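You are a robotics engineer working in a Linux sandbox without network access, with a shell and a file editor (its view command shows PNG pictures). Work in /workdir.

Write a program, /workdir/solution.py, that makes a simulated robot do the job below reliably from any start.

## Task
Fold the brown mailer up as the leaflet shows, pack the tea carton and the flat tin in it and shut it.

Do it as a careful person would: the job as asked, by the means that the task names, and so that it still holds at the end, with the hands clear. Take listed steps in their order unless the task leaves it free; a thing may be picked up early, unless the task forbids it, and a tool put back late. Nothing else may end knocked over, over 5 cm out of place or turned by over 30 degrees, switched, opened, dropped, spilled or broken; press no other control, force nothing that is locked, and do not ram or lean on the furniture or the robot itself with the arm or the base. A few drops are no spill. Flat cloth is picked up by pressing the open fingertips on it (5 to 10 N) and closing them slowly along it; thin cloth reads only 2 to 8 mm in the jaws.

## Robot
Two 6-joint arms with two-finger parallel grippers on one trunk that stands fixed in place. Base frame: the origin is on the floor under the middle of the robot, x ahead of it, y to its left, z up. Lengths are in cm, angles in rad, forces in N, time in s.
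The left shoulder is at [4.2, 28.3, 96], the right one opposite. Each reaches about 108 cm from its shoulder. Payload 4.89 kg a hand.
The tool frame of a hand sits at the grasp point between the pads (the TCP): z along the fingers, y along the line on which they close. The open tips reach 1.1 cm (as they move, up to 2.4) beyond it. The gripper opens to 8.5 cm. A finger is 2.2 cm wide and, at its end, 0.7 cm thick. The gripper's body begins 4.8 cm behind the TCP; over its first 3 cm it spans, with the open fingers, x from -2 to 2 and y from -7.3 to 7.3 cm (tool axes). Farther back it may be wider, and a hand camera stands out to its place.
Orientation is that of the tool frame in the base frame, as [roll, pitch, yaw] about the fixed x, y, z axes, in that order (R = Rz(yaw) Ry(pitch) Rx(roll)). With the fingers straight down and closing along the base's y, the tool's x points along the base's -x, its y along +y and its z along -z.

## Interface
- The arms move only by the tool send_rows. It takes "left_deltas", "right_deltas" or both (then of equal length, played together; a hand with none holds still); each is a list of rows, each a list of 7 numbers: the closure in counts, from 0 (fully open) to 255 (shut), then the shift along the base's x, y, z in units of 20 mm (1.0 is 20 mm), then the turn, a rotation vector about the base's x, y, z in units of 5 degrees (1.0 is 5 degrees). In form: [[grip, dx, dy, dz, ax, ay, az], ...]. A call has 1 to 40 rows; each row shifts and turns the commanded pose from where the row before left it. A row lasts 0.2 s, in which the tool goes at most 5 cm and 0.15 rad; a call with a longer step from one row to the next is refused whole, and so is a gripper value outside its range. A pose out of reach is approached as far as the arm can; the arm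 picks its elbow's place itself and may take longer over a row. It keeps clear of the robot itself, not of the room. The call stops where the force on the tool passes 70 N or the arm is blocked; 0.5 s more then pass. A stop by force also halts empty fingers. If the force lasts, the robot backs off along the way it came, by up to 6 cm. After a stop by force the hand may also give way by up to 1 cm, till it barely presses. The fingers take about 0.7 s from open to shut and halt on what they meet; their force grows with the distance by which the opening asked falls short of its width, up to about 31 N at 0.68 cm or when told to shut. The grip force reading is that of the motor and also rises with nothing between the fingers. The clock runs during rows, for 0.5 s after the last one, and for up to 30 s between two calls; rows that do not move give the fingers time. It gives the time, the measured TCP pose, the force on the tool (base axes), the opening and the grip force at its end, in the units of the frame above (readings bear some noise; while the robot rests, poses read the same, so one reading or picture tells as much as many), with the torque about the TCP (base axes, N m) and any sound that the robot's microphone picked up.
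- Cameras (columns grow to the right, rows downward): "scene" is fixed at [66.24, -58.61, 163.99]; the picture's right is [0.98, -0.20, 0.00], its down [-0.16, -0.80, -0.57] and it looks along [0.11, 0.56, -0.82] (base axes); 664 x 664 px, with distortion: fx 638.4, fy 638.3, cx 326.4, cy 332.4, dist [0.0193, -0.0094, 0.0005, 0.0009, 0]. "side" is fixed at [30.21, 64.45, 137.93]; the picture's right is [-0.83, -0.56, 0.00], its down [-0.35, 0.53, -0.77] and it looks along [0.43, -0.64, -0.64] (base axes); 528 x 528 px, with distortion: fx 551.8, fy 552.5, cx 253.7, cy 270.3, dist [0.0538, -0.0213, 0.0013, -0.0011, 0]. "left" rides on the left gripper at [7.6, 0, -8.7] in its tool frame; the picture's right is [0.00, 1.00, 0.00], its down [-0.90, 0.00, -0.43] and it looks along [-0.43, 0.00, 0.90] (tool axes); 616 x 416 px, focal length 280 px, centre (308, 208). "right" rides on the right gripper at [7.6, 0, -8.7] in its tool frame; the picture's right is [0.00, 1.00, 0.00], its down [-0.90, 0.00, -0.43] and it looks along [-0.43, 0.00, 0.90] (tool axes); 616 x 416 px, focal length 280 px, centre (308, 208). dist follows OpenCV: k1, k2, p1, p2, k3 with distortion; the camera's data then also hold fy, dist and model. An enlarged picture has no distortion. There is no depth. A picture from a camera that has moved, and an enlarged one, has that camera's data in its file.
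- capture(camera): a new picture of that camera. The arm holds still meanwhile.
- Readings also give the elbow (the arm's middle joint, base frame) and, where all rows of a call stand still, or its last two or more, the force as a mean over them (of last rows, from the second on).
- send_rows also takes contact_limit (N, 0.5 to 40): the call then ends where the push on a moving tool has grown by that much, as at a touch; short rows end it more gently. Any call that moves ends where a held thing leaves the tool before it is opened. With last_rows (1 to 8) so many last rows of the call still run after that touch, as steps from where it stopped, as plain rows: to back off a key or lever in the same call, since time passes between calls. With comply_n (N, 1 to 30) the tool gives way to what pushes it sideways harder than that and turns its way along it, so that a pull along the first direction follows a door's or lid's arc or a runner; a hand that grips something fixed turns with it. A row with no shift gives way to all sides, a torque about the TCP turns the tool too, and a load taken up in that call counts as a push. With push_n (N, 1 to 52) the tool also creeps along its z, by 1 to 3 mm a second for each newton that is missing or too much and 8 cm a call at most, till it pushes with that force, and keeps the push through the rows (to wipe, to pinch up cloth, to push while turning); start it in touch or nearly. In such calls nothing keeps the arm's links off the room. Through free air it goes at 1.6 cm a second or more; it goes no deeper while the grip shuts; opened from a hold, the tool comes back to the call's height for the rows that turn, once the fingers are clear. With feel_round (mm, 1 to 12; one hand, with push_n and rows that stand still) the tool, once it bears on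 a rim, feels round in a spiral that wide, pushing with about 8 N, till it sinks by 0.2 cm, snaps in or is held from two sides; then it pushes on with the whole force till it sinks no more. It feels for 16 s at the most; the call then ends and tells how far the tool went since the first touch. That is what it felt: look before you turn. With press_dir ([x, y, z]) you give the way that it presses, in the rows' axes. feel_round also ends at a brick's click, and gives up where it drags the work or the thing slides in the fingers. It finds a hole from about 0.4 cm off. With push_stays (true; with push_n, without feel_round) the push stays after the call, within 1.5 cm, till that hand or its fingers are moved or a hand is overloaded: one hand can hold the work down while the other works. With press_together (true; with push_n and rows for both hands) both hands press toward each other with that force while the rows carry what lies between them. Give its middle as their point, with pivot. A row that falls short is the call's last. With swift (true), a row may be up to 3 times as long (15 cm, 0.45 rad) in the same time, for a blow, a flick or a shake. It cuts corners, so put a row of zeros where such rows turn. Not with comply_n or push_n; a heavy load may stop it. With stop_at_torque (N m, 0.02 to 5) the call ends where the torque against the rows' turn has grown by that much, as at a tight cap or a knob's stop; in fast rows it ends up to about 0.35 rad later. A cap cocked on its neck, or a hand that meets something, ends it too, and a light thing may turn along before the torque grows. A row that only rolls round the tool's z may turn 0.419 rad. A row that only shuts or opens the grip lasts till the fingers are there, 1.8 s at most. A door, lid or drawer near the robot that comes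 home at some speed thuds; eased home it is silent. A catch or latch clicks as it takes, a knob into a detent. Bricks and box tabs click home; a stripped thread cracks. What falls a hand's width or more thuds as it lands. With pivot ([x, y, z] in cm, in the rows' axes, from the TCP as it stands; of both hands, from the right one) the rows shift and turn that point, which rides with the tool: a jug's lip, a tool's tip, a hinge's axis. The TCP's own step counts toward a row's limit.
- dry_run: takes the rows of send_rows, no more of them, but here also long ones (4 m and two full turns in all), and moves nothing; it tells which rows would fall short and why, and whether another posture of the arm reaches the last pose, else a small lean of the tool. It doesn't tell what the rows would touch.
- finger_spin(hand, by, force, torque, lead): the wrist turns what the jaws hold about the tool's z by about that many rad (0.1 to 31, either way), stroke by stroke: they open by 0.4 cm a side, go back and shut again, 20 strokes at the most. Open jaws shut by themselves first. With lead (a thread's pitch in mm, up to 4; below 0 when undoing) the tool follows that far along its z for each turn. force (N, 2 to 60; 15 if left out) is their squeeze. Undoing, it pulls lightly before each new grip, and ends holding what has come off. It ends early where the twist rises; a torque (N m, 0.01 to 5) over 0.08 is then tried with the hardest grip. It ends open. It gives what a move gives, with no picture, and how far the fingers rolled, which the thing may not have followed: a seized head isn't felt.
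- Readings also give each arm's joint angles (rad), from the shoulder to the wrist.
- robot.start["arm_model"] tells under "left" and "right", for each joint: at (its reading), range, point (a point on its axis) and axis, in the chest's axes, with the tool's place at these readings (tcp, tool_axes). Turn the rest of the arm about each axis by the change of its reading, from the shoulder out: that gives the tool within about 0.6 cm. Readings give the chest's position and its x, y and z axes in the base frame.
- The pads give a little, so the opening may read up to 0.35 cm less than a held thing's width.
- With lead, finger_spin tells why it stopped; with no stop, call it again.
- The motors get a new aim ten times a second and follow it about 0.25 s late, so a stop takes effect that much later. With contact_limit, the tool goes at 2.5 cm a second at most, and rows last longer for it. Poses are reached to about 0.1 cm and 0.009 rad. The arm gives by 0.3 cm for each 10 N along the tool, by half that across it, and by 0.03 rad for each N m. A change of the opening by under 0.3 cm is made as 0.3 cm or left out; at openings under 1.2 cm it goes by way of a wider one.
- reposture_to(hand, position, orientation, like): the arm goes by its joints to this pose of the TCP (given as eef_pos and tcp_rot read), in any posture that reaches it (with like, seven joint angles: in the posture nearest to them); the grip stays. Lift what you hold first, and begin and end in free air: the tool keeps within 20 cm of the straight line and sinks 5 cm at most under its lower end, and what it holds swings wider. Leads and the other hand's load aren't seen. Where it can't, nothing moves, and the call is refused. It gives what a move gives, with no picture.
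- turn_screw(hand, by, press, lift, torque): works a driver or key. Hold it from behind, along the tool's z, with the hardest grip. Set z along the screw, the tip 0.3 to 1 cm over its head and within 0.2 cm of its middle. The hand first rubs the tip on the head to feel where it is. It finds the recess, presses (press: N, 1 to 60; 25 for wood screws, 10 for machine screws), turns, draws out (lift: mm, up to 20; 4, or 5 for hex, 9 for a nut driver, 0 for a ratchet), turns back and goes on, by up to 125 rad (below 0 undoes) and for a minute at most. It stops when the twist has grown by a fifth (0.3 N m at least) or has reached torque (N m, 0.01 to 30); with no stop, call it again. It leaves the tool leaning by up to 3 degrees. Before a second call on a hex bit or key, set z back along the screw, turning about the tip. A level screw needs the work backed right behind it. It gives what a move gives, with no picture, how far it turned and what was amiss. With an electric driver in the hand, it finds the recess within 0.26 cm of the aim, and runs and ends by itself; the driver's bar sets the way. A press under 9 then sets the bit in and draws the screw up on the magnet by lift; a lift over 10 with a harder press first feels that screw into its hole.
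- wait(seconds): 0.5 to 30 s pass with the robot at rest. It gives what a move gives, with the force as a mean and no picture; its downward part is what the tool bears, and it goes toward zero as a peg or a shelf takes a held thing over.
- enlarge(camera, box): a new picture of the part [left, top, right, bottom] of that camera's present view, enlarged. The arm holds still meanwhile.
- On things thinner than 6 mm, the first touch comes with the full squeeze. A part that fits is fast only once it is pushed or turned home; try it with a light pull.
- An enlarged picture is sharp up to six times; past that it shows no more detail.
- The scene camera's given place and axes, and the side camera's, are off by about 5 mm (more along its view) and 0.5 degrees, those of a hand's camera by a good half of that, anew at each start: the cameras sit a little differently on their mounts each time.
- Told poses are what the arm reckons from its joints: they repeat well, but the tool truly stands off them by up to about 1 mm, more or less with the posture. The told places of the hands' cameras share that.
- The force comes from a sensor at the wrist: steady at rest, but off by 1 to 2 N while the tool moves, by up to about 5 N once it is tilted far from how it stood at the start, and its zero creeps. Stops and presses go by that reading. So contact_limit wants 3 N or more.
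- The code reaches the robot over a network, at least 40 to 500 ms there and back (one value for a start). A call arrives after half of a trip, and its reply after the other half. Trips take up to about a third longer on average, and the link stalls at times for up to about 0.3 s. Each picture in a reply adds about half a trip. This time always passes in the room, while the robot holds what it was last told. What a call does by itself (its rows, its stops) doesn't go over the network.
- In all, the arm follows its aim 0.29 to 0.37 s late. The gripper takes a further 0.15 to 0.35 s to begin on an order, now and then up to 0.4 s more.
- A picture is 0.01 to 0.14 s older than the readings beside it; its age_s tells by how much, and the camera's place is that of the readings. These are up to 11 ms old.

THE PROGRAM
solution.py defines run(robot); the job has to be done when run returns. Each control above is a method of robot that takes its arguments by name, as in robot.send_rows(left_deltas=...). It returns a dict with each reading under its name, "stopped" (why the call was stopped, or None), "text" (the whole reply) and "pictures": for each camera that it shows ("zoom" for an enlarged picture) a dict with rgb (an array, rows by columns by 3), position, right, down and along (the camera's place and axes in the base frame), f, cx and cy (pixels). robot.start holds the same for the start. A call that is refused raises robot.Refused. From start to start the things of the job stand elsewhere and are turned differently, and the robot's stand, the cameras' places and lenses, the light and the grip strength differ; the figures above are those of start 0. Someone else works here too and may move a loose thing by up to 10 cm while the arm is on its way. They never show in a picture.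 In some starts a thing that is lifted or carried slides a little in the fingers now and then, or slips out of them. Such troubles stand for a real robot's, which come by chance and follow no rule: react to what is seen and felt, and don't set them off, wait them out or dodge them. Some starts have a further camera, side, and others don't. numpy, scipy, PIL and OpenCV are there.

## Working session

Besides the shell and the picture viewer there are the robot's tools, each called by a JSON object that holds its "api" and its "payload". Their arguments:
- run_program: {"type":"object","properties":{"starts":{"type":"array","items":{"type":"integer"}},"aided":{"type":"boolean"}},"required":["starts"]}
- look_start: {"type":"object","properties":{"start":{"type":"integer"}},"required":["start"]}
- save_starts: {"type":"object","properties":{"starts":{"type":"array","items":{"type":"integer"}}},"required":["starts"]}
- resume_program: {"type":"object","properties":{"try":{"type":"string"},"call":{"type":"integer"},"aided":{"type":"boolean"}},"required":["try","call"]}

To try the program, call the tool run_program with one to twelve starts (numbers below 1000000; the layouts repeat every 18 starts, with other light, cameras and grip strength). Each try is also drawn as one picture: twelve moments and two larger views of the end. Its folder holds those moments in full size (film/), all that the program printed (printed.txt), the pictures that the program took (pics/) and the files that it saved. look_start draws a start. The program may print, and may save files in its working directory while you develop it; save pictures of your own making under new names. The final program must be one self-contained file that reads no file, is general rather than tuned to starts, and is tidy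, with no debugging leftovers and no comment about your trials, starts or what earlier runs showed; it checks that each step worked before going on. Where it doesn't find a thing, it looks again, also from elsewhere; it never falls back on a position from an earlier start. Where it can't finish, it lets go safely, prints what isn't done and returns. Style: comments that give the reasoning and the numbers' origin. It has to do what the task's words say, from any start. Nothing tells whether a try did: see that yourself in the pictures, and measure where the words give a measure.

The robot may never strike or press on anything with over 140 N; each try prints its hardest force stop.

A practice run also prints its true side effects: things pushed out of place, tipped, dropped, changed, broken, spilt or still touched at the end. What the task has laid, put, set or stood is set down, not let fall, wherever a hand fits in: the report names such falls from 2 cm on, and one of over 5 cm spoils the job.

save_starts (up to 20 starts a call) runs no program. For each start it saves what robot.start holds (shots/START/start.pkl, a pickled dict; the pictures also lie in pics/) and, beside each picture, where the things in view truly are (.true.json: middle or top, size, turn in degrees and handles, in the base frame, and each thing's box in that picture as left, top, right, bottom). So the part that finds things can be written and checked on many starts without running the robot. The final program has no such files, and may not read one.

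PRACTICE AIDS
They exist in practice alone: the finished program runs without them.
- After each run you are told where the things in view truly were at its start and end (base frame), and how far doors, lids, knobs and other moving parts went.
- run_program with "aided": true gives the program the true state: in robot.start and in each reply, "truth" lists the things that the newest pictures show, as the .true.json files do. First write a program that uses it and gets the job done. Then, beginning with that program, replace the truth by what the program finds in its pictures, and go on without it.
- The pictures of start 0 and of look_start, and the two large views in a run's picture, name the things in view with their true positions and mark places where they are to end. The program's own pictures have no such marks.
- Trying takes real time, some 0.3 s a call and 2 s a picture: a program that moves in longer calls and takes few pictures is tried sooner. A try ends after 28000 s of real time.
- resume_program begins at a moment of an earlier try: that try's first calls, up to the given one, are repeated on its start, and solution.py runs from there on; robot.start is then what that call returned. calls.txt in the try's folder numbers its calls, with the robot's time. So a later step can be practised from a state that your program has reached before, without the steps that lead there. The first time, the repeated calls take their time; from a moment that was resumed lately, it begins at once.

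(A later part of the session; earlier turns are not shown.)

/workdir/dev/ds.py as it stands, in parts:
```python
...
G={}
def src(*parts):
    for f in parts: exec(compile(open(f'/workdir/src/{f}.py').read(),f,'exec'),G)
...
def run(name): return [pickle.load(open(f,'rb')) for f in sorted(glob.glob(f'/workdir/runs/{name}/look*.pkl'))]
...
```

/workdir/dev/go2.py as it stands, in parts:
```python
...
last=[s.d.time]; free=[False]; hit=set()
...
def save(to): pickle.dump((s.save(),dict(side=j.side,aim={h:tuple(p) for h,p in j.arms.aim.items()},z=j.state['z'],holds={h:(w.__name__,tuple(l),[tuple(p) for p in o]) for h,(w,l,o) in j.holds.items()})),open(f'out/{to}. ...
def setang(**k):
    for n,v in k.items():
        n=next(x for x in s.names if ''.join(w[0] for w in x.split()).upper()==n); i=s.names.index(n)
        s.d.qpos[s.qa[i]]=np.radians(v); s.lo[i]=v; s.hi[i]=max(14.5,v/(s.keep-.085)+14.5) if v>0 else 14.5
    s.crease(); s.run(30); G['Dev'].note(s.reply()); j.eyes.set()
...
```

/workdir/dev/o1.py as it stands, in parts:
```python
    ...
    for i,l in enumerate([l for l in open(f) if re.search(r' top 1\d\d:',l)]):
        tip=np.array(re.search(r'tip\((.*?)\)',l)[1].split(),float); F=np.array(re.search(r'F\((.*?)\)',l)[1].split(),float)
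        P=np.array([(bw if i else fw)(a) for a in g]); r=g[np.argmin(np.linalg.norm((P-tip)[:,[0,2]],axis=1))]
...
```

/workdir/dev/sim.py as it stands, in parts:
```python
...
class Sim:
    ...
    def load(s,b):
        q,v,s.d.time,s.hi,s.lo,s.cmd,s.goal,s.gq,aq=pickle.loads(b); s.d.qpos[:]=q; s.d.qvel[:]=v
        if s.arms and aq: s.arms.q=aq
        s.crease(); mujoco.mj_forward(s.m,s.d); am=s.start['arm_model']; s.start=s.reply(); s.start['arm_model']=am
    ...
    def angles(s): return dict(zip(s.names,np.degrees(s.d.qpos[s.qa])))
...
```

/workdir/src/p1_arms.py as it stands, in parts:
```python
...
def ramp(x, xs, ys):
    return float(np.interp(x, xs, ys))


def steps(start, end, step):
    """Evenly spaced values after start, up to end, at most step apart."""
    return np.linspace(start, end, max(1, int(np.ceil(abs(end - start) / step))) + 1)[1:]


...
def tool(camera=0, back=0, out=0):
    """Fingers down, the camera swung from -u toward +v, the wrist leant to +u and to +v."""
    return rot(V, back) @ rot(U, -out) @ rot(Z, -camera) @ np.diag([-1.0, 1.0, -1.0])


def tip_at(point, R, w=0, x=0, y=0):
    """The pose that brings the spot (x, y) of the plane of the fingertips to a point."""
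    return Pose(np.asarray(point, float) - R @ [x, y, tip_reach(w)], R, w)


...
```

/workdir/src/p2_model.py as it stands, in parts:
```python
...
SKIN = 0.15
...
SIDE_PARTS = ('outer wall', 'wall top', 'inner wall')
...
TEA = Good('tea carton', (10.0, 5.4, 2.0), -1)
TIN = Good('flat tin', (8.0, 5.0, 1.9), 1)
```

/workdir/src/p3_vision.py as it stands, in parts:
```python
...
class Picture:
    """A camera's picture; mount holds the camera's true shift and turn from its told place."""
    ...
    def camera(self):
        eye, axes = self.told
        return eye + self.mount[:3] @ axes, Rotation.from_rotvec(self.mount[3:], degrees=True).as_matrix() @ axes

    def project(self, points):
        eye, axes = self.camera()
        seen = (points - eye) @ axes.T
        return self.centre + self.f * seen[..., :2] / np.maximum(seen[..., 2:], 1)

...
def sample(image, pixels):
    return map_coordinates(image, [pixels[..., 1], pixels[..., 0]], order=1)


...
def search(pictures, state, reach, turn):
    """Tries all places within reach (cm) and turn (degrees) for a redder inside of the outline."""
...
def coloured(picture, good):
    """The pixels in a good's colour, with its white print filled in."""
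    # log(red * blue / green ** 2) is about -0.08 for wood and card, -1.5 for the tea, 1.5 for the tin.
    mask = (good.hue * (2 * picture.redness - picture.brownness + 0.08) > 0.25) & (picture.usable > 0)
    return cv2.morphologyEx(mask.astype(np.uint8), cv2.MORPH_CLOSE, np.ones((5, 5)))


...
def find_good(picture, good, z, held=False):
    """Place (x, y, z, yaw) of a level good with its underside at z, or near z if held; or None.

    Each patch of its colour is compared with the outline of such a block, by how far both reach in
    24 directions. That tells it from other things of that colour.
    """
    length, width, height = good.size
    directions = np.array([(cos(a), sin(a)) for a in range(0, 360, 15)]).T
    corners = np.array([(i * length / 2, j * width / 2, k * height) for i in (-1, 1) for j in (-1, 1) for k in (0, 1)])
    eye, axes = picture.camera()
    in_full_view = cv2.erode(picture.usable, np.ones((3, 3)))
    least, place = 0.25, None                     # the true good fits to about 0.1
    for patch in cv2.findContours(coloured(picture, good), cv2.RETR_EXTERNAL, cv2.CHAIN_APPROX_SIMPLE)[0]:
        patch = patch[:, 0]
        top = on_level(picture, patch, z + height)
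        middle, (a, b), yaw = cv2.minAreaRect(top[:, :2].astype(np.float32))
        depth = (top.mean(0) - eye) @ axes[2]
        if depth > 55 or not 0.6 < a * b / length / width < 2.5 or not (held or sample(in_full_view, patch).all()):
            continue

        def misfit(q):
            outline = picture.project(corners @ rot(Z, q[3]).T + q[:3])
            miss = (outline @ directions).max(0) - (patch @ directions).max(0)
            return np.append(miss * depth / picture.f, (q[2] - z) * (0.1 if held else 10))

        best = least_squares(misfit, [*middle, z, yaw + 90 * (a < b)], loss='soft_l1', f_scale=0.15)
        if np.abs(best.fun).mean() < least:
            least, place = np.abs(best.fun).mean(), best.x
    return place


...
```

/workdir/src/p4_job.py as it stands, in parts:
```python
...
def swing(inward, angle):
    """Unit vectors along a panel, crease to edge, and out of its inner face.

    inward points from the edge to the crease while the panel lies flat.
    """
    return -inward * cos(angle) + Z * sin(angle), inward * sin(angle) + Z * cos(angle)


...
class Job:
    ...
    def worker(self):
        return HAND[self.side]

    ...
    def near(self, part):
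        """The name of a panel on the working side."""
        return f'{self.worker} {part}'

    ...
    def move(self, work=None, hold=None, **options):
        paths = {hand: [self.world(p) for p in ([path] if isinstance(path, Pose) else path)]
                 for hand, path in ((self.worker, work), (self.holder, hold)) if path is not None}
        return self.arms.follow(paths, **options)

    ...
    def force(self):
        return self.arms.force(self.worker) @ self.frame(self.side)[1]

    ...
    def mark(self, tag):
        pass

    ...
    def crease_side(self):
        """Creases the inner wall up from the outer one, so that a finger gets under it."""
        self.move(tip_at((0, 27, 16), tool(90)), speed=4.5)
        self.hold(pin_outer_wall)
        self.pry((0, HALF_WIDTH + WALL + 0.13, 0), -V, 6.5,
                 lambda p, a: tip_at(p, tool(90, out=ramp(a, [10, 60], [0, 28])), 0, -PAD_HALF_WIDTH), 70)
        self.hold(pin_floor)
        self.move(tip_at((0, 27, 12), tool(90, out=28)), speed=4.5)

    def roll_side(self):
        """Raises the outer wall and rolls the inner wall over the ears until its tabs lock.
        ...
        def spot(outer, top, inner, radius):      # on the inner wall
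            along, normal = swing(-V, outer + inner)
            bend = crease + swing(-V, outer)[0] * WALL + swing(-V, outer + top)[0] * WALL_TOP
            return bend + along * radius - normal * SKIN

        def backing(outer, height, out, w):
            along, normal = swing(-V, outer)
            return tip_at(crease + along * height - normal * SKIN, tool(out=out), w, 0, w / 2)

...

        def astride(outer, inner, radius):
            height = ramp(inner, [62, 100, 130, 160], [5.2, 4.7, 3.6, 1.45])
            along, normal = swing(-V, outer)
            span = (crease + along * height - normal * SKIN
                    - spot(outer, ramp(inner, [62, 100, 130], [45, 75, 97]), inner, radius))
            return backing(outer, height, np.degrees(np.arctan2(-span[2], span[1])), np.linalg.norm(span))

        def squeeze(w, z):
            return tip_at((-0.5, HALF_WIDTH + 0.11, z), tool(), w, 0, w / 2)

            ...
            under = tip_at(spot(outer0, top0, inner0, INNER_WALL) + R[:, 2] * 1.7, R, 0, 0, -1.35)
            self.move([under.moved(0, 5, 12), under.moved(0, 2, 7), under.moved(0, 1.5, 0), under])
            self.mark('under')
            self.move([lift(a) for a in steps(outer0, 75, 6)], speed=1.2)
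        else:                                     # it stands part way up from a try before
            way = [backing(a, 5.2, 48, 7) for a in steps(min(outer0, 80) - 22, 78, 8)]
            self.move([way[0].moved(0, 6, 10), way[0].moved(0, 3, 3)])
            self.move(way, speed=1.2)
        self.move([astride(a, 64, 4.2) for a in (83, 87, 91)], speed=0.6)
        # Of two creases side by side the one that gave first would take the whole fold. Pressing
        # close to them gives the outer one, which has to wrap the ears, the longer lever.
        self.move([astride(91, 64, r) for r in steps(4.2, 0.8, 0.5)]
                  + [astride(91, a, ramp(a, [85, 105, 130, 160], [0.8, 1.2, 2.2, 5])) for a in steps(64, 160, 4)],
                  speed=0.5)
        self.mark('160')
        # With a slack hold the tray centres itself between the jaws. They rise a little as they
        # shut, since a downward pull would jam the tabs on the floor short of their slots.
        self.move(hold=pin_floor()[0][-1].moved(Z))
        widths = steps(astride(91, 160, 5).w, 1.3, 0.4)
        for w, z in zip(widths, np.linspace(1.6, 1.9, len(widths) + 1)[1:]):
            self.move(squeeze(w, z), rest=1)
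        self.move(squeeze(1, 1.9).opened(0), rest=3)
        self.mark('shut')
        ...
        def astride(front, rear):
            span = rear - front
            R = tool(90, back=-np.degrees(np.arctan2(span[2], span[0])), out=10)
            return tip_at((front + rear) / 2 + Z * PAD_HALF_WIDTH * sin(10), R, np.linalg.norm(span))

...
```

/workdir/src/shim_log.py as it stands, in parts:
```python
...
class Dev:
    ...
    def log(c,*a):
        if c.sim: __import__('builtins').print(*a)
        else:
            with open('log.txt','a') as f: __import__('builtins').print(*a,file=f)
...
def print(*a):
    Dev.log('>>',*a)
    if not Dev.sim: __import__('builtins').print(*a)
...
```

View /workdir/dev/out/a.png

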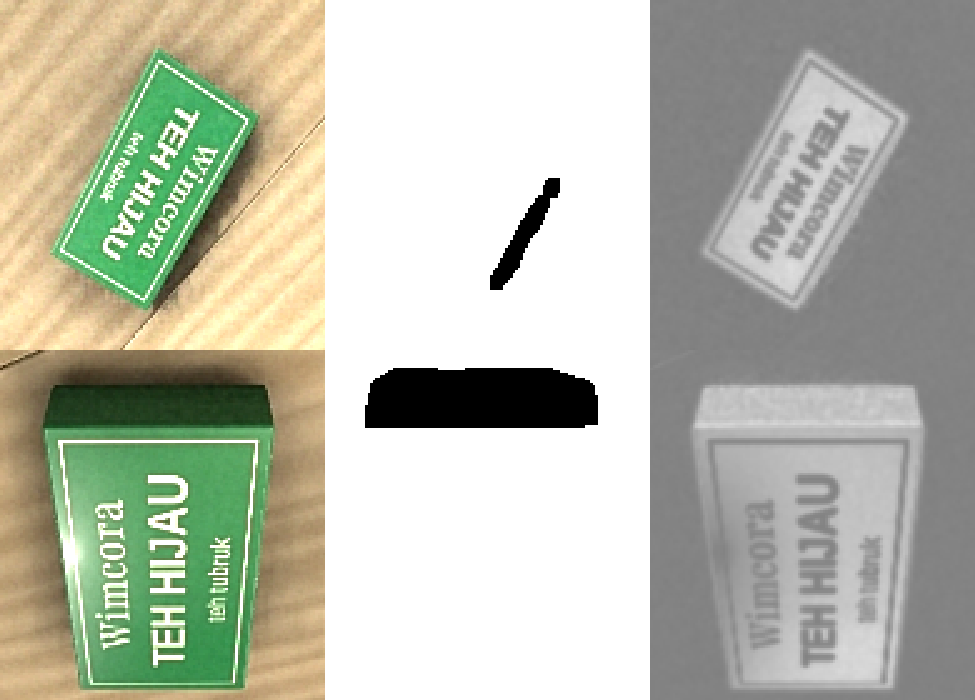

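```bash
cd /workdir; python - <<'EOF'
s=open('src/p3_vision.py').read()
s=s.replace("""    mask = (good.hue * (2 * picture.redness - picture.brownness + 0.08) > 0.25) & (picture.usable > 0)
    return cv2.morphologyEx(mask.astype(np.uint8), cv2.MORPH_CLOSE, np.ones((5, 5)))
""","""    # The darker a pixel, the more of that may be grain.
    mask = good.hue * (2 * picture.redness - picture.brownness + 0.08) > 0.2 + 6 * np.exp(-picture.light)
    mask = cv2.morphologyEx(mask.astype(np.uint8), cv2.MORPH_OPEN, np.ones((2, 2)))
    return cv2.morphologyEx(mask, cv2.MORPH_CLOSE, np.ones((5, 5)))
""")
s=s.replace("    in_full_view = cv2.erode(picture.usable, np.ones((3, 3)))\n","")
s=s.replace("if depth > 55 or not 0.6 < a * b / length / width < 2.5 or not (held or sample(in_full_view, patch).all()):","if depth > 55 or not 0.6 < a * b / length / width < 2.5:")
s=s.replace("    mask = cv2.morphologyEx(mask.astype(np.uint8), cv2.MORPH_OPEN, np.ones((2, 2)))\n    return cv2.morphologyEx(mask, cv2.MORPH_CLOSE, np.ones((5, 5)))","    return cv2.morphologyEx(cv2.medianBlur(mask.astype(np.uint8), 3), cv2.MORPH_CLOSE, np.ones((5, 5)))")
s=s.replace("least, place = np.abs(best.fun).mean(), best.x","least, place = np.abs(best.fun).mean(), best.x; globals()['LEAST']=least")
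open('src/p3_vision.py','w').write(s)
EOF
cd dev; cat > g5.py <<'EOF'
from ds import *
src('p3_vision'); globals().update(G)
rows=[]
for r in sorted(glob.glob('/workdir/runs/02[0345-9]*')+glob.glob('/workdir/runs/03*')):
    r=r.split('/')[-1]
    if len(sys.argv)>1 and not r.startswith(sys.argv[1]): continue
    D=run(r)
    for n,d in enumerate(D):
        if 'mounts' not in d or not d['truth']: continue
        P=Picture(d['picture'],D[-1]['mounts'][d['hand']])
        for g in(TEA,TIN):
            t=d['truth'].get(g.name)
            if not t or t['centre'][2]>75.1: continue
            q=find_good(P,g,74.); px=P.project(np.array(t['centre'])); vis=g.name in d['now'] and np.linalg.norm(P.camera()[0]-t['centre'])<50 and 30<px[0]<580 and 30<px[1]<190
            if q is None:
                if vis: print('miss',r,n,g.name,px.round(),d['where'][-2:])
                continue
            e=[np.linalg.norm(q[:2]-t['centre'][:2]),abs((q[3]-t['yaw']+90)%180-90),G['LEAST']]; rows.append(e)
            if e[0]>.45 or e[1]>2.5: print('bad',r,n,g.name,np.round(e,2),px.round(),d['where'][-2:])
print(len(rows),np.percentile(rows,[50,90,100],axis=0))
EOF
python g5.py
```

```text
bad 023_start11 4 flat tin [0.28 3.03 0.2 ] [ 36. 100.] ['survey', 'pictures_from']
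bad 023_start11 5 tea carton [0.51 7.63 0.24] [593. 177.] ['survey', 'pictures_from']
bad 024_start38 2 flat tin [0.24 3.93 0.17] [397. 220.] ['survey', 'pictures_from']
bad 024_start38 13 flat tin [0.48 0.24 0.19] [ 93. 179.] ['look', 'pictures_from']
bad 024_start38 23 flat tin [0.61 0.02 0.17] [ 92. 178.] ['look', 'pictures_from']
bad 024_start38 25 tea carton [0.13 5.65 0.25] [503. 208.] ['look', 'pictures_from']
bad 024_start38 27 tea carton [0.06 4.95 0.22] [501. 202.] ['look', 'pictures_from']
bad 024_start38 32 flat tin [0.46 1.02 0.2 ] [ 91. 179.] ['look', 'pictures_from']
bad 024_start48 5 tea carton [0.11 2.54 0.22] [544. 165.] ['survey', 'pictures_from']
bad 024_start48 21 tea carton [0.1  2.56 0.16] [491. 206.] ['look', 'pictures_from']
bad 024_start48 23 tea carton [0.13 2.76 0.17] [489. 206.] ['look', 'pictures_from']
bad 024_start49 4 flat tin [0.19 3.39 0.24] [119. 179.] ['survey', 'pictures_from']
bad 024_start49 5 flat tin [0.15 2.58 0.23] [247. 194.] ['survey', 'pictures_from']
bad 024_start49 21 flat tin [0.2  5.17 0.23] [126. 210.] ['look', 'pictures_from']
bad 024_start49 23 flat tin [0.2  5.81 0.25] [125. 209.] ['look', 'pictures_from']
bad 024_start52 13 flat tin [0.54 1.27 0.22] [120. 191.] ['look', 'pictures_from']
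bad 024_start52 15 flat tin [0.55 1.71 0.24] [121. 191.] ['look', 'pictures_from']
bad 024_start52 19 tea carton [0.23 3.1  0.19] [492. 186.] ['look', 'pictures_from']
93 [[0.18 0.45 0.14]
 [0.41 2.72 0.22]
 [0.61 7.63 0.25]]
```

```bash
cd /workdir; sed -i "s/miss = (outline @ directions).max(0) - (patch @ directions).max(0)/miss = (outline @ directions).max(0) - (patch @ directions).max(0) + HH/" src/p3_vision.py; cd dev; for h in 0.4 0.8 1.2; do sed "s/^rows=\[\]/rows=[];G['HH']=$h/" g5.py > g5b.py; python g5b.py | grep -v "look'\|'survey', 'pictures_from"; done
```

```text
77 [[0.19 0.43 0.16]
 [0.44 1.52 0.23]
 [0.68 5.17 0.25]]
56 [[0.18 0.33 0.17]
 [0.45 0.99 0.24]
 [0.5  2.63 0.25]]
miss 023_start11 6 tea carton [368. 137.] ['locate', 'pictures_from']
miss 023_start11 28 tea carton [308. 132.] ['locate', 'pictures_from']
miss 024_start45 10 tea carton [248. 169.] ['locate', 'pictures_from']
miss 024_start49 7 flat tin [255. 102.] ['locate', 'pictures_from']
39 [[0.18 0.44 0.2 ]
 [0.4  0.94 0.24]
 [0.54 1.69 0.25]]
```

```bash
cd /workdir/dev; for h in -0.4 -0.8; do sed "s/^rows=\[\]/rows=[];G['HH']=$h/" g5.py > g5b.py; python g5b.py | grep -v "look'\|'survey', 'pictures_from"; done; cat > g6.py <<'EOF'
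from ds import *
src('p3_vision'); globals().update(G); G['HH']=0
for r in sorted(glob.glob('/workdir/runs/02[34]*')):
    D=run(r.split('/')[-1])
    for n,d in enumerate(D):
        if d['where'][-2] not in('locate',) and d['where'][-1] not in('fetch','lay_tin'): continue
        P=Picture(d['picture'],D[-1]['mounts'][d['hand']])
        for g in(TEA,TIN):
            t=d['truth'].get(g.name)
            if not t or np.linalg.norm(P.camera()[0]-t['centre'])>45: continue
            held=np.linalg.norm(d['pose'][0]-t['centre'])<5
            q=find_good(P,g,t['centre'][2]-g.size[2]/2,held)
            print(r[-7:],n,g.name[:3],d['where'][-1][:5],held,t.get('size'),None if q is None else (np.round([*(q[:2]-t['centre'][:2]),(q[3]-t['yaw']+90)%180-90,G['LEAST']],2)))
EOF
python g6.py
```

```text
98 [[0.17 0.43 0.1 ]
 [0.39 1.75 0.19]
 [0.6  6.5  0.23]]
98 [[0.17 0.45 0.07]
 [0.37 1.21 0.14]
 [0.55 3.99 0.19]]
start11 6 tea pictu False [10.0, 5.4, 2.0] [-0.16 -0.14 -0.22  0.12]
start11 7 fla pictu False [8.0, 5.0, 1.9] [0.06 0.02 0.66 0.05]
start11 28 tea pictu False [10.0, 5.4, 2.0] [-0.11 -0.11 -0.3   0.12]
start11 29 tea fetch False [10.0, 5.4, 2.0] [ 0.16 -0.01 -0.21  0.13]
start11 30 tea fetch True [10.0, 5.4, 2.0] [0.44 0.14 0.06 0.02]
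start11 33 fla pictu False [8.0, 5.0, 1.9] [ 0.05 -0.04  0.88  0.05]
start11 34 fla fetch False [8.0, 5.0, 1.9] [-0.03  0.1   0.74  0.06]
start11 35 fla fetch True [8.0, 5.0, 1.9] [-0.02  0.18  0.56  0.02]
start11 36 tea lay_t False [10.0, 5.4, 2.0] None
start11 36 fla lay_t True [8.0, 5.0, 1.9] [ 0.25 -0.18  0.19  0.16]
start36 6 tea pictu False [10.0, 5.4, 2.0] [-0.08 -0.13  0.22  0.12]
start36 7 fla pictu False [8.0, 5.0, 1.9] [-0.    0.07 -0.06  0.09]
start38 6 tea pictu False [10.0, 5.4, 2.0] [-0.02 -0.04 -0.53  0.09]
start38 7 fla pictu False [8.0, 5.0, 1.9] [0.08 0.18 0.34 0.1 ]
start38 28 tea pictu False [10.0, 5.4, 2.0] [ 0.02 -0.01  0.02  0.07]
start38 29 tea fetch False [10.0, 5.4, 2.0] [ 0.02 -0.08 -0.36  0.08]
start38 30 tea fetch True [10.0, 5.4, 2.0] [ 0.08 -0.25 -0.5   0.02]
start38 33 fla pictu False [8.0, 5.0, 1.9] [-0.01  0.04  0.4   0.08]
start38 34 tea fetch False [10.0, 5.4, 2.0] None
start38 34 fla fetch False [8.0, 5.0, 1.9] [0.13 0.24 0.07 0.1 ]
start38 35 tea fetch False [10.0, 5.4, 2.0] None
start38 35 fla fetch True [8.0, 5.0, 1.9] [0.21 0.28 0.03 0.02]
start38 36 tea lay_t False [10.0, 5.4, 2.0] None
start38 36 fla lay_t True [8.0, 5.0, 1.9] [0.13 0.38 1.88 0.18]
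start45 6 tea pictu False [10.0, 5.4, 2.0] [ 0.15  0.02 -0.5   0.09]
start45 7 fla pictu False [8.0, 5.0, 1.9] [0.08 0.03 0.27 0.09]
start45 8 tea pictu False [10.0, 5.4, 2.0] None
start45 9 fla pictu False [8.0, 5.0, 1.9] [ 0.13  0.08 -0.44  0.06]
start45 10 tea pictu False [10.0, 5.4, 2.0] [0.14 0.08 0.45 0.12]
start45 11 fla pictu False [8.0, 5.0, 1.9] [0.09 0.17 1.53 0.19]
start48 6 tea pictu False [10.0, 5.4, 2.0] [-0.03 -0.1  -0.12  0.12]
start48 7 fla pictu False [8.0, 5.0, 1.9] [-0.12 -0.    0.08  0.05]
start48 28 tea pictu False [10.0, 5.4, 2.0] [-0.06 -0.1  -0.37  0.1 ]
start48 29 tea fetch False [10.0, 5.4, 2.0] [-0.01 -0.23 -0.31  0.1 ]
start48 30 tea fetch True [10.0, 5.4, 2.0] [ 0.09 -0.47 -0.2   0.03]
start48 33 fla pictu False [8.0, 5.0, 1.9] [-0.06  0.02  0.43  0.06]
start48 34 tea fetch False [10.0, 5.4, 2.0] None
start48 34 fla fetch False [8.0, 5.0, 1.9] [-0.18  0.1  -0.02  0.05]
start48 35 tea fetch False [10.0, 5.4, 2.0] None
start48 35 fla fetch True [8.0, 5.0, 1.9] [-0.22  0.19 -0.01  0.02]
start48 36 tea lay_t False [10.0, 5.4, 2.0] None
start48 36 fla lay_t True [8.0, 5.0, 1.9] [ 0.09 -0.13  0.18  0.15]
start49 6 tea pictu False [10.0, 5.4, 2.0] [-0.03 -0.1  -0.23  0.11]
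start49 7 fla pictu False [8.0, 5.0, 1.9] [0.03 0.07 0.55 0.12]
start49 28 tea pictu False [10.0, 5.4, 2.0] [ 0.   -0.13 -0.33  0.08]
start49 29 tea fetch False [10.0, 5.4, 2.0] [-0.18  0.04 -0.27  0.09]
start52 6 tea pictu False [10.0, 5.4, 2.0] None
start52 7 fla pictu False [8.0, 5.0, 1.9] [0.08 0.11 0.08 0.06]
start52 8 tea pictu False [10.0, 5.4, 2.0] [-0.03 -0.05 -0.14  0.1 ]
start52 9 fla pictu False [8.0, 5.0, 1.9] [0.04 0.08 0.05 0.07]
```

```bash
cd /workdir; python - <<'EOF'
s=open('src/p3_vision.py').read()
s=s.replace("""            miss = (outline @ directions).max(0) - (patch @ directions).max(0) + HH
""","""            miss = (outline @ directions).max(0) - (patch @ directions).max(0) - 0.8      # blur rounds it off
""").replace("; globals()['LEAST']=least","")
open('src/p3_vision.py','w').write(s)
import glob,re
for f in sorted(glob.glob('runs/0[12]*/log.txt')):
    L=open(f).read().splitlines(); o=[]
    for i,l in enumerate(L):
        if re.search(r' pry .*tip\(\S+ 2[23]\.',l):
            F=re.search(r'F\((.*?)\)',l)[1]; z=re.search(r'z=\S+',l)[0]
            g=lambda x:'/'.join((re.findall(rf' [LR]{k}=(-?\d+)',x) or ['0'])[-1] for k in('OW','WT','IW'))
            m=next((x for x in L[i:i+12] if ' 160:' in x),'')
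            o.append(f'{z} F({F}) top {g(L[i+1])} set {g(L[i+2])} 160 {g(m)}')
    for x in o: print(f.split('/')[1],x)
EOF
```

```text
015_start0 z=2.3 F(0.2 13.0 2.1) top 0/55/22 set 0/28/9 160 0/0/0
015_start11 z=4.5 F(-0.7 15.2 3.5) top 0/56/21 set 0/28/9 160 0/0/0
015_start12 z=5.6 F(0.6 15.2 2.1) top 0/55/22 set 0/28/10 160 0/0/0
015_start2 z=10.7 F(-0.1 16.8 0.9) top 0/0/0 set 0/0/0 160 0/0/0
016_start0 z=2.5 F(0.1 14.1 3.0) top 0/49/22 set 0/25/9 160 0/0/0
016_start12 z=1.9 F(0.7 16.2 1.6) top 0/49/22 set 0/24/10 160 0/0/0
017_start12 z=5.3 F(1.2 16.8 3.4) top 0/79/100 set 0/79/100 160 90/79/100
019_start12 z=6.6 F(0.3 15.5 3.4) top 0/89/90 set 0/89/90 160 90/89/90
020_start20 z=-0.05 F(-0.6 14.8 3.1) top 0/14/60 set 0/0/31 160 0/18/137
020_start20 z=-0.06 F(0.8 14.0 2.1) top 0/44/27 set 0/22/12 160 48/99/60
020_start31 z=-0.15 F(-0.7 13.7 3.6) top 0/50/20 set 0/25/8 160 0/49/112
020_start31 z=-0.10 F(1.0 15.2 3.2) top 0/50/21 set 0/25/9 160 40/84/78
020_start32 z=-0.08 F(-0.5 16.8 3.4) top 0/50/22 set 0/26/9 160 0/99/57
020_start32 z=-0.05 F(-0.5 14.1 3.5) top 0/50/21 set 0/25/9 160 0/99/60
020_start8 z=-0.10 F(-0.0 11.9 4.0) top 0/15/59 set 0/0/30 160 0/19/137
020_start8 z=-0.02 F(0.7 12.6 3.6) top 0/50/21 set 0/25/9 160 50/0/96
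023_start11 z=-0.10 F(-0.4 17.4 4.1) top 0/51/21 set 0/26/9 160 0/99/60
023_start11 z=0.01 F(-0.6 15.1 3.8) top 0/50/21 set 0/25/8 160 0/99/59
024_start36 z=-0.09 F(0.1 15.8 2.0) top 0/15/60 set 0/3/31 160 0/26/133
024_start38 z=0.02 F(2.4 17.9 0.7) top 0/51/22 set 0/26/9 160 0/99/58
024_start38 z=0.02 F(0.4 9.7 2.4) top 0/40/30 set 0/19/14 160 0/99/59
024_start48 z=0.01 F(0.5 16.3 0.5) top 0/15/59 set 0/4/30 160 0/80/80
024_start48 z=0.06 F(1.8 16.2 3.4) top 0/87/92 set 0/87/92 160 0/87/92
024_start49 z=-0.08 F(0.5 20.7 5.8) top 0/50/22 set 0/26/9 160 0/99/60
024_start49 z=-0.02 F(-1.2 11.4 4.2) top 0/27/45 set 0/12/22 160 0/98/61
```

```bash
cd /workdir/dev; cat > pry.txt <<'EOF'
b=sim.save(); aim=dict(j.arms.aim); holds=dict(j.holds); side=j.side; j.side=-side; quiet=Dev.log; Dev.log=lambda *a:None; j.mark=lambda t:None
j.move(tip_at((0,27,16),tool(90)),speed=4.5); j.hold(pin_outer_wall); b=sim.save(); aim=dict(j.arms.aim); holds=dict(j.holds); j.eyes.set(); st=dict(j.state)
for dv,dz in DV:
    sim.load(b); j.arms.aim=dict(aim); j.holds=dict(holds); j.state.update(st); j.state['y']+=dv*j.side; j.state['z']+=dz; tr=[]; last=[0]
    def w(s):
        A=s.angles(); t,i=A[j.near('wall top')],A[j.near('inner wall')]
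        if t+i>last[0]+8: last[0]=t+i; tr.append('%.0f/%.0f:%.0f'%(t,i,np.linalg.norm(s.force(j.worker))))
    sim.watch=w
    class Done(Exception): pass
    h=j.hold
    def hold(way):
        if way is pin_floor: raise Done
    j.hold=hold
    try: j.crease_side()
    except Done: pass
    j.hold=h; A=sim.angles(); __import__('builtins').print(dv,dz,' '.join(tr),'-> %.0f/%.0f'%(A[j.near('wall top')],A[j.near('inner wall')]))
EOF
time python go2.py "DV=[(.15,0),(0,0),(-.15,0),(-.3,0),(-.15,.15)];$(cat pry.txt)" n=11 from=s3 2>&1 | cut -c1-200
```

```text
  !! ARMS t=231.3 ('near cam cam', np.float64(1.2))
0.15 0 5/5:9 12/11:9 17/16:9 26/16:4 37/15:2 46/13:2 55/13:2 -> 26/1
0 0 6/5:10 10/9:10 14/14:10 21/18:6 32/15:2 42/14:2 52/13:2 -> 27/2
-0.15 0 6/5:13 10/9:12 14/14:12 22/18:6 33/15:2 43/14:2 52/14:2 -> 27/2
-0.3 0 6/5:15 10/10:14 14/15:13 22/18:5 33/15:2 43/14:2 53/14:2 -> 28/2
-0.15 0.15 6/5:13 9/9:12 14/14:12 22/18:6 33/15:2 43/14:2 52/14:2 -> 27/2
real 19 s, sim 240 s, max force 41
real	0m19.969s
user	0m20.068s
sys	0m0.060s
```

```bash
cd /workdir/dev; for p in .8 1.0; do echo pad $p; python go2.py "DV=[(.1,0),(-.1,0),(-.3,0)];$(cat pry.txt)" n=11 from=s3 pad=$p 2>&1 | grep -v "ARMS\|real"| cut -c1-200; done; sed -i 's/out=ramp(a, \[10, 60\], \[0, 28\])), 0, -PAD_HALF_WIDTH), 70)/out=ramp(a, [3, 15], [0, 30])), 0, -PAD_HALF_WIDTH), 70)/' ../src/p4_job.py;  for p in .55 .8 1.0; do echo new pad $p; python go2.py "DV=[(.1,0),(-.1,0),(-.3,0)];$(cat pry.txt)" n=11 from=s3 pad=$p 2>&1 | grep -v "ARMS\|real"| cut -c1-200; done
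```

```text
pad .8
0.1 0 5/5:8 10/9:8 14/14:8 19/19:8 29/18:4 40/16:2 49/16:2 -> 26/3
-0.1 0 6/5:13 10/9:12 14/14:12 16/22:10 17/32:4 17/43:2 17/53:2 -> 1/29
-0.3 0 6/5:16 10/10:16 14/15:15 15/25:11 14/37:4 14/46:2 15/56:3 -> 1/31
pad 1.0
0.1 0 5/5:8 10/9:8 14/14:8 18/19:9 19/29:6 18/40:3 18/50:2 -> 2/26
-0.1 0 6/5:12 10/10:12 14/14:12 15/23:12 15/35:6 14/45:2 15/54:2 -> 1/30
-0.3 0 6/5:17 9/10:16 14/15:16 13/27:14 13/38:5 13/47:2 15/56:3 -> 1/31
new pad .55
0.1 0 5/4:8 10/10:3 15/14:3 24/14:3 34/13:2 44/11:2 53/11:2 -> 28/-0
-0.1 0 5/4:12 11/10:3 17/14:3 26/14:2 36/12:2 45/11:2 55/11:2 -> 29/-0
-0.3 0 5/4:15 9/8:5 14/13:2 22/14:2 32/13:2 42/12:2 51/11:2 61/11:2 -> 30/-0
new pad .8
0.1 0 5/4:8 10/9:7 15/14:6 23/15:4 34/13:2 44/12:2 53/11:2 -> 28/0
-0.1 0 5/4:12 10/10:10 15/14:7 25/14:4 35/13:2 45/12:2 55/11:2 -> 29/-0
-0.3 0 5/4:16 10/10:10 16/14:6 26/14:3 37/12:2 46/11:2 56/11:2 -> 30/-0
new pad 1.0
0.1 0 5/4:8 10/9:7 14/14:8 21/17:6 32/15:3 42/14:2 51/13:2 -> 27/1
-0.1 0 5/4:12 10/10:11 15/14:10 22/17:6 33/15:3 43/14:2 53/13:2 -> 28/1
-0.3 0 5/4:17 10/10:15 15/15:10 23/17:5 34/15:2 45/13:2 54/13:2 -> 29/1
```

```bash
cd /workdir/dev; sed -i 's/pad=.55/pad=.8/' sim.py; sed -i 's/out=ramp(a, \[3, 15\], \[0, 30\])/out=ramp(a, [3, 15], [0, 33])/' ../src/p4_job.py; python go2.py "j.side*=-1; j.crease_side(); j.look()" n=11 from=s3 to=s4 | cut -c1-200;  cat > roll.txt <<'EOF'
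b=sim.save(); aim=dict(j.arms.aim); holds=dict(j.holds); j.eyes.set(); st=dict(j.state); out=[]; S=j.worker[0].upper()
def mk(t):
    A=sim.angles(); out.append(t+' %.0f/%.0f/%.0f'%tuple(A[j.near(p)] for p in SIDE_PARTS))
j.mark=mk; Dev.log=lambda *a:None
for (wt,iw),dv,dz in DV:
    sim.load(b); j.arms.aim=dict(aim); j.holds=dict(holds); setang(**{S+'WT':wt,S+'IW':iw}); j.state.update(st); j.state['y']+=dv*j.side; j.state['z']+=dz; tr=[]; last=[0]; out.clear(); sim.maxf=0; mf=[0]
    j.state.update({j.near('wall top'):27,j.near('inner wall'):wt+iw-27})
    def w(s):
        A=s.angles(); t,i=A[j.near('wall top')],A[j.near('inner wall')]; F=np.linalg.norm(s.force(j.worker))
        if len(out)<2: mf[0]=max(mf[0],F)
        if t+i>last[0]+12 and 60<t+i<150: last[0]=t+i; tr.append('%.0f/%.0f:%.0f'%(t,i,F))
    sim.watch=w
    j.roll_side(); mk('end'); __import__('builtins').print((wt,iw),dv,dz,' '.join(tr),'|',*[o for o in out if o[:3] in('160','shu','end')],'F%.0f'%mf[0])
EOF
time python go2.py "DV=[((29,0),0,0),((1,31),0,0),((1,31),-.2,0),((1,31),.2,0),((1,31),0,.15)];$(cat roll.txt)" n=11 from=s4 2>&1 | cut -c1-220
```

```text
  !! ARMS t=230.4 ('near cam cam', np.float64(1.5))
231 r pry z=0.00 k=0.36: tip(0.0 23.0 0.0) w0.00 F(0.5 9.8 0.2) H40 box(-0.0 -0.1 0.4 0.0) LFE=93 LBE=96 RFE=96 RBE=94
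237 r top: tip(0.0 18.6 5.1) w0.00 F(0.3 1.4 -1.0) H40 box(-0.2 -0.1 1.2 0.0) BW=88 LFE=93 LBE=96 RFE=96 RBE=94 RWT=60 RIW=10
240 r set: tip(0.0 23.3 3.5) w0.00 F(0.0 0.0 -0.0) H40 box(-0.3 -0.1 1.7 0.0) BW=87 LFE=93 LBE=96 RFE=96 RBE=94 RWT=28
253 r LOOK n2 0.00 1s: at(55.5 -0.1 74.0 4.1) bw=89 fw=89 lfe=93 lbe=95 rfe=96 rbe=94 rwt=29 box(0.0 0.0 0.0 0.0) LFE=93 LBE=95 RFE=96 RBE=94 RWT=29
real 10 s, sim 253 s, max force 41
(29, 0) 0 0 53/8:1 67/7:8 82/7:8 95/8:7 103/13:9 103/29:10 103/43:7 | 160 90/103/57 shut 89/83/93 end 90/90/90 F11
(1, 31) 0 0 10/54:1 13/64:9 22/70:11 45/62:8 61/59:8 72/62:7 84/65:6 | 160 90/94/67 shut 89/83/94 end 90/90/90 F12
(1, 31) -0.2 0 9/52:1 11/63:7 17/70:13 36/65:16 57/59:15 67/61:15 79/64:13 | 160 90/92/67 shut 89/83/94 end 90/90/90 F16
(1, 31) 0.2 0 10/54:1 12/64:8 16/74:10 20/84:9 39/79:7 55/77:5 66/79:4 | 160 89/79/84 shut 89/83/94 end 90/90/90 F11
(1, 31) 0 0.15 10/54:1 14/63:11 26/66:9 48/57:8 64/56:7 73/58:7 86/61:6 | 160 90/97/62 shut 89/84/92 end 89/83/94 F11
real 73 s, sim 287 s, max force 41
real	1m13.517s
user	1m13.414s
sys	0m0.069s
```

```bash
cd /workdir/dev; echo old; python go2.py "DV=[((1,31),.35,0),((1,31),.2,-.15),((1,31),0,-.2)];$(cat roll.txt)" n=11 from=s4 2>&1 | cut -c1-220 > out/old.txt & 
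cp ../src/p4_job.py out/p4_before_wipe.py; sleep 3; python - <<'EOF'
s=open('/workdir/src/p4_job.py').read()
a=s.index("        def astride(outer, inner, radius):"); b=s.index("        def squeeze(w, z):")
s=s[:a]+'''        def astride(outer, inner, radius):
            along, normal = swing(-V, outer)
            point = spot(outer, ramp(inner, [56, 85, 110, 130], [12, 48, 78, 97]), inner, radius)
            span = crease + along * ramp(inner, [62, 100, 130, 160], [5.2, 4.7, 3.6, 1.45]) - normal * SKIN - point
            w = np.linalg.norm(span)
            return tip_at(point, tool(out=min(55, np.degrees(np.arctan2(-span[2], span[1])))), w, 0, -w / 2)

'''+s[b:]
a=s.index("        self.move([astride(a, 64, 4.2) for a in (83, 87, 91)]"); b=s.index("        self.mark('160')")
s=s[:a]+'''        self.move([astride(a, 62, 4.2) for a in (83, 87, 91)], speed=0.6)
        # Of two creases side by side the one that gave first would take the whole fold. Wiping
        # outward from them gives the outer one, which has to wrap the ears, the longer lever.
        self.move([astride(91, 56, r) for r in steps(4.2, 0.3, 0.5)]
                  + [astride(91, a, ramp(a, [56, 85, 110, 130, 160], [0.3, 0.7, 1.3, 2.2, 5])) for a in steps(56, 160, 4)],
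                  speed=0.5)
'''+s[b:]
open('/workdir/src/p4_job.py','w').write(s)
EOF
python go2.py "DV=[((1,31),.35,0),((1,31),.2,-.15),((1,31),0,-.2),((1,31),0,0),((1,31),-.25,0),((1,31),0,.2),((29,0),0,0),((29,0),-.25,.15),((29,0),.3,-.15)];$(cat roll.txt)" n=11 from=s4 2>&1 | cut -c1-220; cat out/old.txt
```

```text
old
(1, 31) 0.35 0 10/53:1 12/67:7 16/80:9 18/93:9 34/93:7 51/88:5 | 160 89/67/97 shut 90/65/115 end 49/36/70 F15
(1, 31) 0.2 -0.15 10/53:1 12/65:6 13/77:14 16/89:9 31/89:8 50/84:5 62/87:4 | 160 89/71/92 shut 90/71/109 end 50/40/67 F17
(1, 31) 0 -0.2 10/54:1 12/65:6 13/77:15 31/76:9 55/67:8 66/70:8 74/74:6 | 160 89/86/76 shut 89/83/93 end 89/83/93 F17
(1, 31) 0 0 10/54:1 14/67:14 29/68:9 53/58:8 68/59:8 79/63:7 | 160 90/95/65 shut 89/83/94 end 90/90/90 F16
(1, 31) -0.25 0 9/52:1 13/60:18 23/62:17 45/56:17 58/54:17 70/56:17 79/59:16 | 160 90/97/62 shut 89/83/94 end 90/90/90 F18
(1, 31) 0 0.2 10/54:1 19/64:10 34/61:8 54/55:7 67/56:8 77/59:7 | 160 90/98/62 shut 89/84/92 end 89/83/93 F13
(29, 0) 0 0 53/8:1 67/6:8 84/7:8 98/8:7 103/17:11 103/34:9 | 160 90/103/57 shut 89/83/94 end 90/90/90 F11
(29, 0) -0.25 0.15 54/8:1 69/7:15 84/8:16 99/8:17 103/21:19 104/33:16 | 160 91/103/54 shut 89/84/91 end 89/83/93 F19
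(29, 0) 0.3 -0.15 53/8:1 73/6:8 87/6:8 100/7:8 103/18:12 103/31:8 103/45:4 | 160 90/102/61 shut 89/83/94 end 90/90/90 F12
real 98 s, sim 288 s, max force 41
(1, 31) 0.35 0 10/53:1 11/65:5 16/77:10 16/89:9 26/94:9 43/90:5 52/93:4 | 160 89/65/99 shut 90/63/117 end 50/34/72 F11
(1, 31) 0.2 -0.15 10/53:1 12/65:4 13/76:10 16/86:9 26/90:9 40/89:6 57/86:5 | 160 89/70/93 shut 90/70/111 end 49/39/68 F12
(1, 31) 0 -0.2 10/54:1 12/65:3 13/77:9 22/81:10 46/71:9 60/72:8 69/76:7 | 160 89/83/79 shut 89/83/94 end 90/90/90 F12
real 32 s, sim 287 s, max force 41
```

```bash
cd /workdir/dev; python - <<'EOF'
s=open('/workdir/src/p4_job.py').read()
a=s.index("        def astride(outer, inner, radius):"); b=s.index("        def squeeze(w, z):")
s=s[:a]+'''        def astride(outer, inner, radius):
            height = ramp(inner, [52, 62, 100, 130, 160], [5.9, 5.4, 4.7, 3.6, 1.45])
            along, normal = swing(-V, outer)
            span = (crease + along * height - normal * SKIN
                    - spot(outer, ramp(inner, [52, 85, 112, 132], [10, 48, 78, 97]), inner, radius))
            return backing(outer, height, np.degrees(np.arctan2(-span[2], span[1])), np.linalg.norm(span))

'''+s[b:]
a=s.index("        self.move([astride(91, 56, r) for r in steps"); b=s.index("        self.mark('160')")
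s=s[:a]+'''        self.move([astride(91, 52, r) for r in steps(4.2, 1.2, 0.5)]
                  + [astride(91, a, ramp(a, [52, 85, 112, 132, 160], [1.2, 1.4, 1.8, 2.5, 5])) for a in steps(52, 160, 4)],
                  speed=0.5)
'''+s[b:]
open('/workdir/src/p4_job.py','w').write(s)
EOF
python go2.py "DV=[((1,31),.35,0),((1,31),.2,-.15),((1,31),0,-.2),((1,31),0,0),((1,31),-.25,0),((1,31),0,.2)];$(cat roll.txt)" n=11 from=s4 2>&1 | cut -c1-220 > out/old.txt &
python go2.py "DV=[((1,31),.2,.15),((1,41),.1,0),((29,0),0,0),((29,0),-.25,.15),((29,0),.3,-.15),((29,0),.3,.15)];$(cat roll.txt)" n=11 from=s4 2>&1 | cut -c1-220; wait; cat out/old.txt
```

```text
(1, 31) 0.2 0.15 10/54:1 17/62:7 33/62:7 50/59:6 65/58:5 77/58:4 88/61:4 | 160 89/96/65 shut 89/83/94 end 90/90/90 F8
(1, 41) 0.1 0 6/55:1 9/65:1 16/72:7 23/78:7 36/78:6 49/77:5 64/76:4 | 160 89/81/81 shut 89/83/94 end 90/90/90 F8
(29, 0) 0 0 53/8:1 68/7:7 82/8:7 94/8:7 103/13:9 103/29:9 103/44:8 | 160 90/103/57 shut 89/83/94 end 90/90/90 F10
(29, 0) -0.25 0.15 54/8:1 69/8:14 82/9:15 96/9:16 103/16:18 104/28:16 103/44:15 | 160 91/103/54 shut 89/84/91 end 89/83/93 F18
(29, 0) 0.3 -0.15 53/8:1 70/7:7 86/7:8 100/8:7 103/20:10 103/36:6 | 160 90/102/61 shut 89/83/94 end 90/90/90 F10
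(29, 0) 0.3 0.15 53/8:1 66/8:6 82/8:6 98/8:7 103/18:10 103/31:7 103/46:4 | 160 90/102/60 shut 89/84/92 end 89/83/94 F10
real 72 s, sim 288 s, max force 41
(1, 31) 0.35 0 10/53:1 15/63:8 29/65:8 51/59:6 65/58:6 78/59:4 | 160 89/96/67 shut 89/83/94 end 90/90/90 F8
(1, 31) 0.2 -0.15 10/53:1 19/61:8 34/61:8 50/58:6 67/57:5 80/58:4 | 160 89/97/65 shut 89/83/93 end 90/90/90 F8
(1, 31) 0 -0.2 10/54:1 21/57:8 35/57:7 51/56:7 66/56:7 79/58:7 | 160 89/99/62 shut 89/83/93 end 89/83/93 F8
(1, 31) 0 0 10/54:1 19/57:8 32/58:7 45/57:7 62/56:7 73/57:7 85/60:6 | 160 90/99/61 shut 89/83/94 end 90/90/90 F8
(1, 31) -0.25 0 9/52:1 17/58:14 30/59:15 43/59:16 56/58:16 69/57:16 80/59:15 | 160 90/97/61 shut 89/83/94 end 90/90/90 F16
(1, 31) 0 0.2 10/54:1 21/59:8 34/59:6 50/55:7 62/56:8 74/57:7 87/60:6 | 160 90/98/61 shut 89/84/92 end 90/90/90 F8
real 71 s, sim 288 s, max force 41
```

```bash
cd /workdir/dev; sed "s/setang(\*\*{S+'WT':wt,S+'IW':iw})/setang(**{S+'OW':48,S+'WT':wt,S+'IW':iw})/; s/j.state.update({j.near('wall top'):27,j.near('inner wall'):wt+iw-27})/j.state.update({j.near('outer wall'):48,j.near('wall top'):wt,j.near('inner wall'):iw})/; s/60<t+i<150/t+i<170/" roll.txt > roll2.txt; python go2.py "DV=[((28,76),0,0),((28,76),.2,.1),((28,76),-.2,-.1),((50,55),0,0)];$(cat roll2.txt)" n=11 from=s4 2>&1 | cut -c1-220; grep -n "stopped\|fall" -c /workdir/runs/024_start52/calls.txt; python - <<'EOF'
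import pickle,numpy as np
for n in(13,14,15,16,17,18,19):
    d=pickle.load(open(f'/workdir/runs/024_start52/look{n:02d}.pkl','rb')); print(n,d['hand'],d['clock'],d['where'][-4:],d['pose'][0].round(1))
EOF
```

```text
(28, 76) 0 0 28/76:0 34/85:4 39/95:5 43/103:5 48/113:6 | 160 89/46/115 shut 91/50/128 end 50/28/83 F6
(28, 76) 0.2 0.1 28/76:0 34/86:3 39/95:3 43/104:3 48/114:2 | 160 89/48/114 shut 91/50/128 end 50/29/83 F4
(28, 76) -0.2 -0.1 28/76:0 34/84:12 39/94:13 43/103:11 47/113:11 | 160 90/46/114 shut 91/50/128 end 50/28/83 F13
(50, 55) 0 0 50/55:0 57/61:4 65/68:5 72/75:5 79/83:6 | 160 89/78/84 shut 89/83/94 end 90/90/90 F6
real 41 s, sim 285 s, max force 41
0
13 left 118.2 ['achieve', 'look', 'look', 'pictures_from'] [ 34.1   0.2 104. ]
14 left 145.8 ['achieve', 'look', 'look', 'pictures_from'] [ 37.9   6.1 102.8]
15 left 147.6 ['achieve', 'look', 'look', 'pictures_from'] [ 34.   0. 104.]
16 right 193.4 ['achieve', 'look', 'look', 'pictures_from'] [ 38.3 -24.3 102.8]
17 right 195.3 ['achieve', 'look', 'look', 'pictures_from'] [ 34.4 -18.3 103.9]
18 right 227.6 ['achieve', 'look', 'look', 'pictures_from'] [ 38.2 -24.2 102.9]
19 right 229.5 ['achieve', 'look', 'look', 'pictures_from'] [ 34.3 -18.2 104.1]
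```

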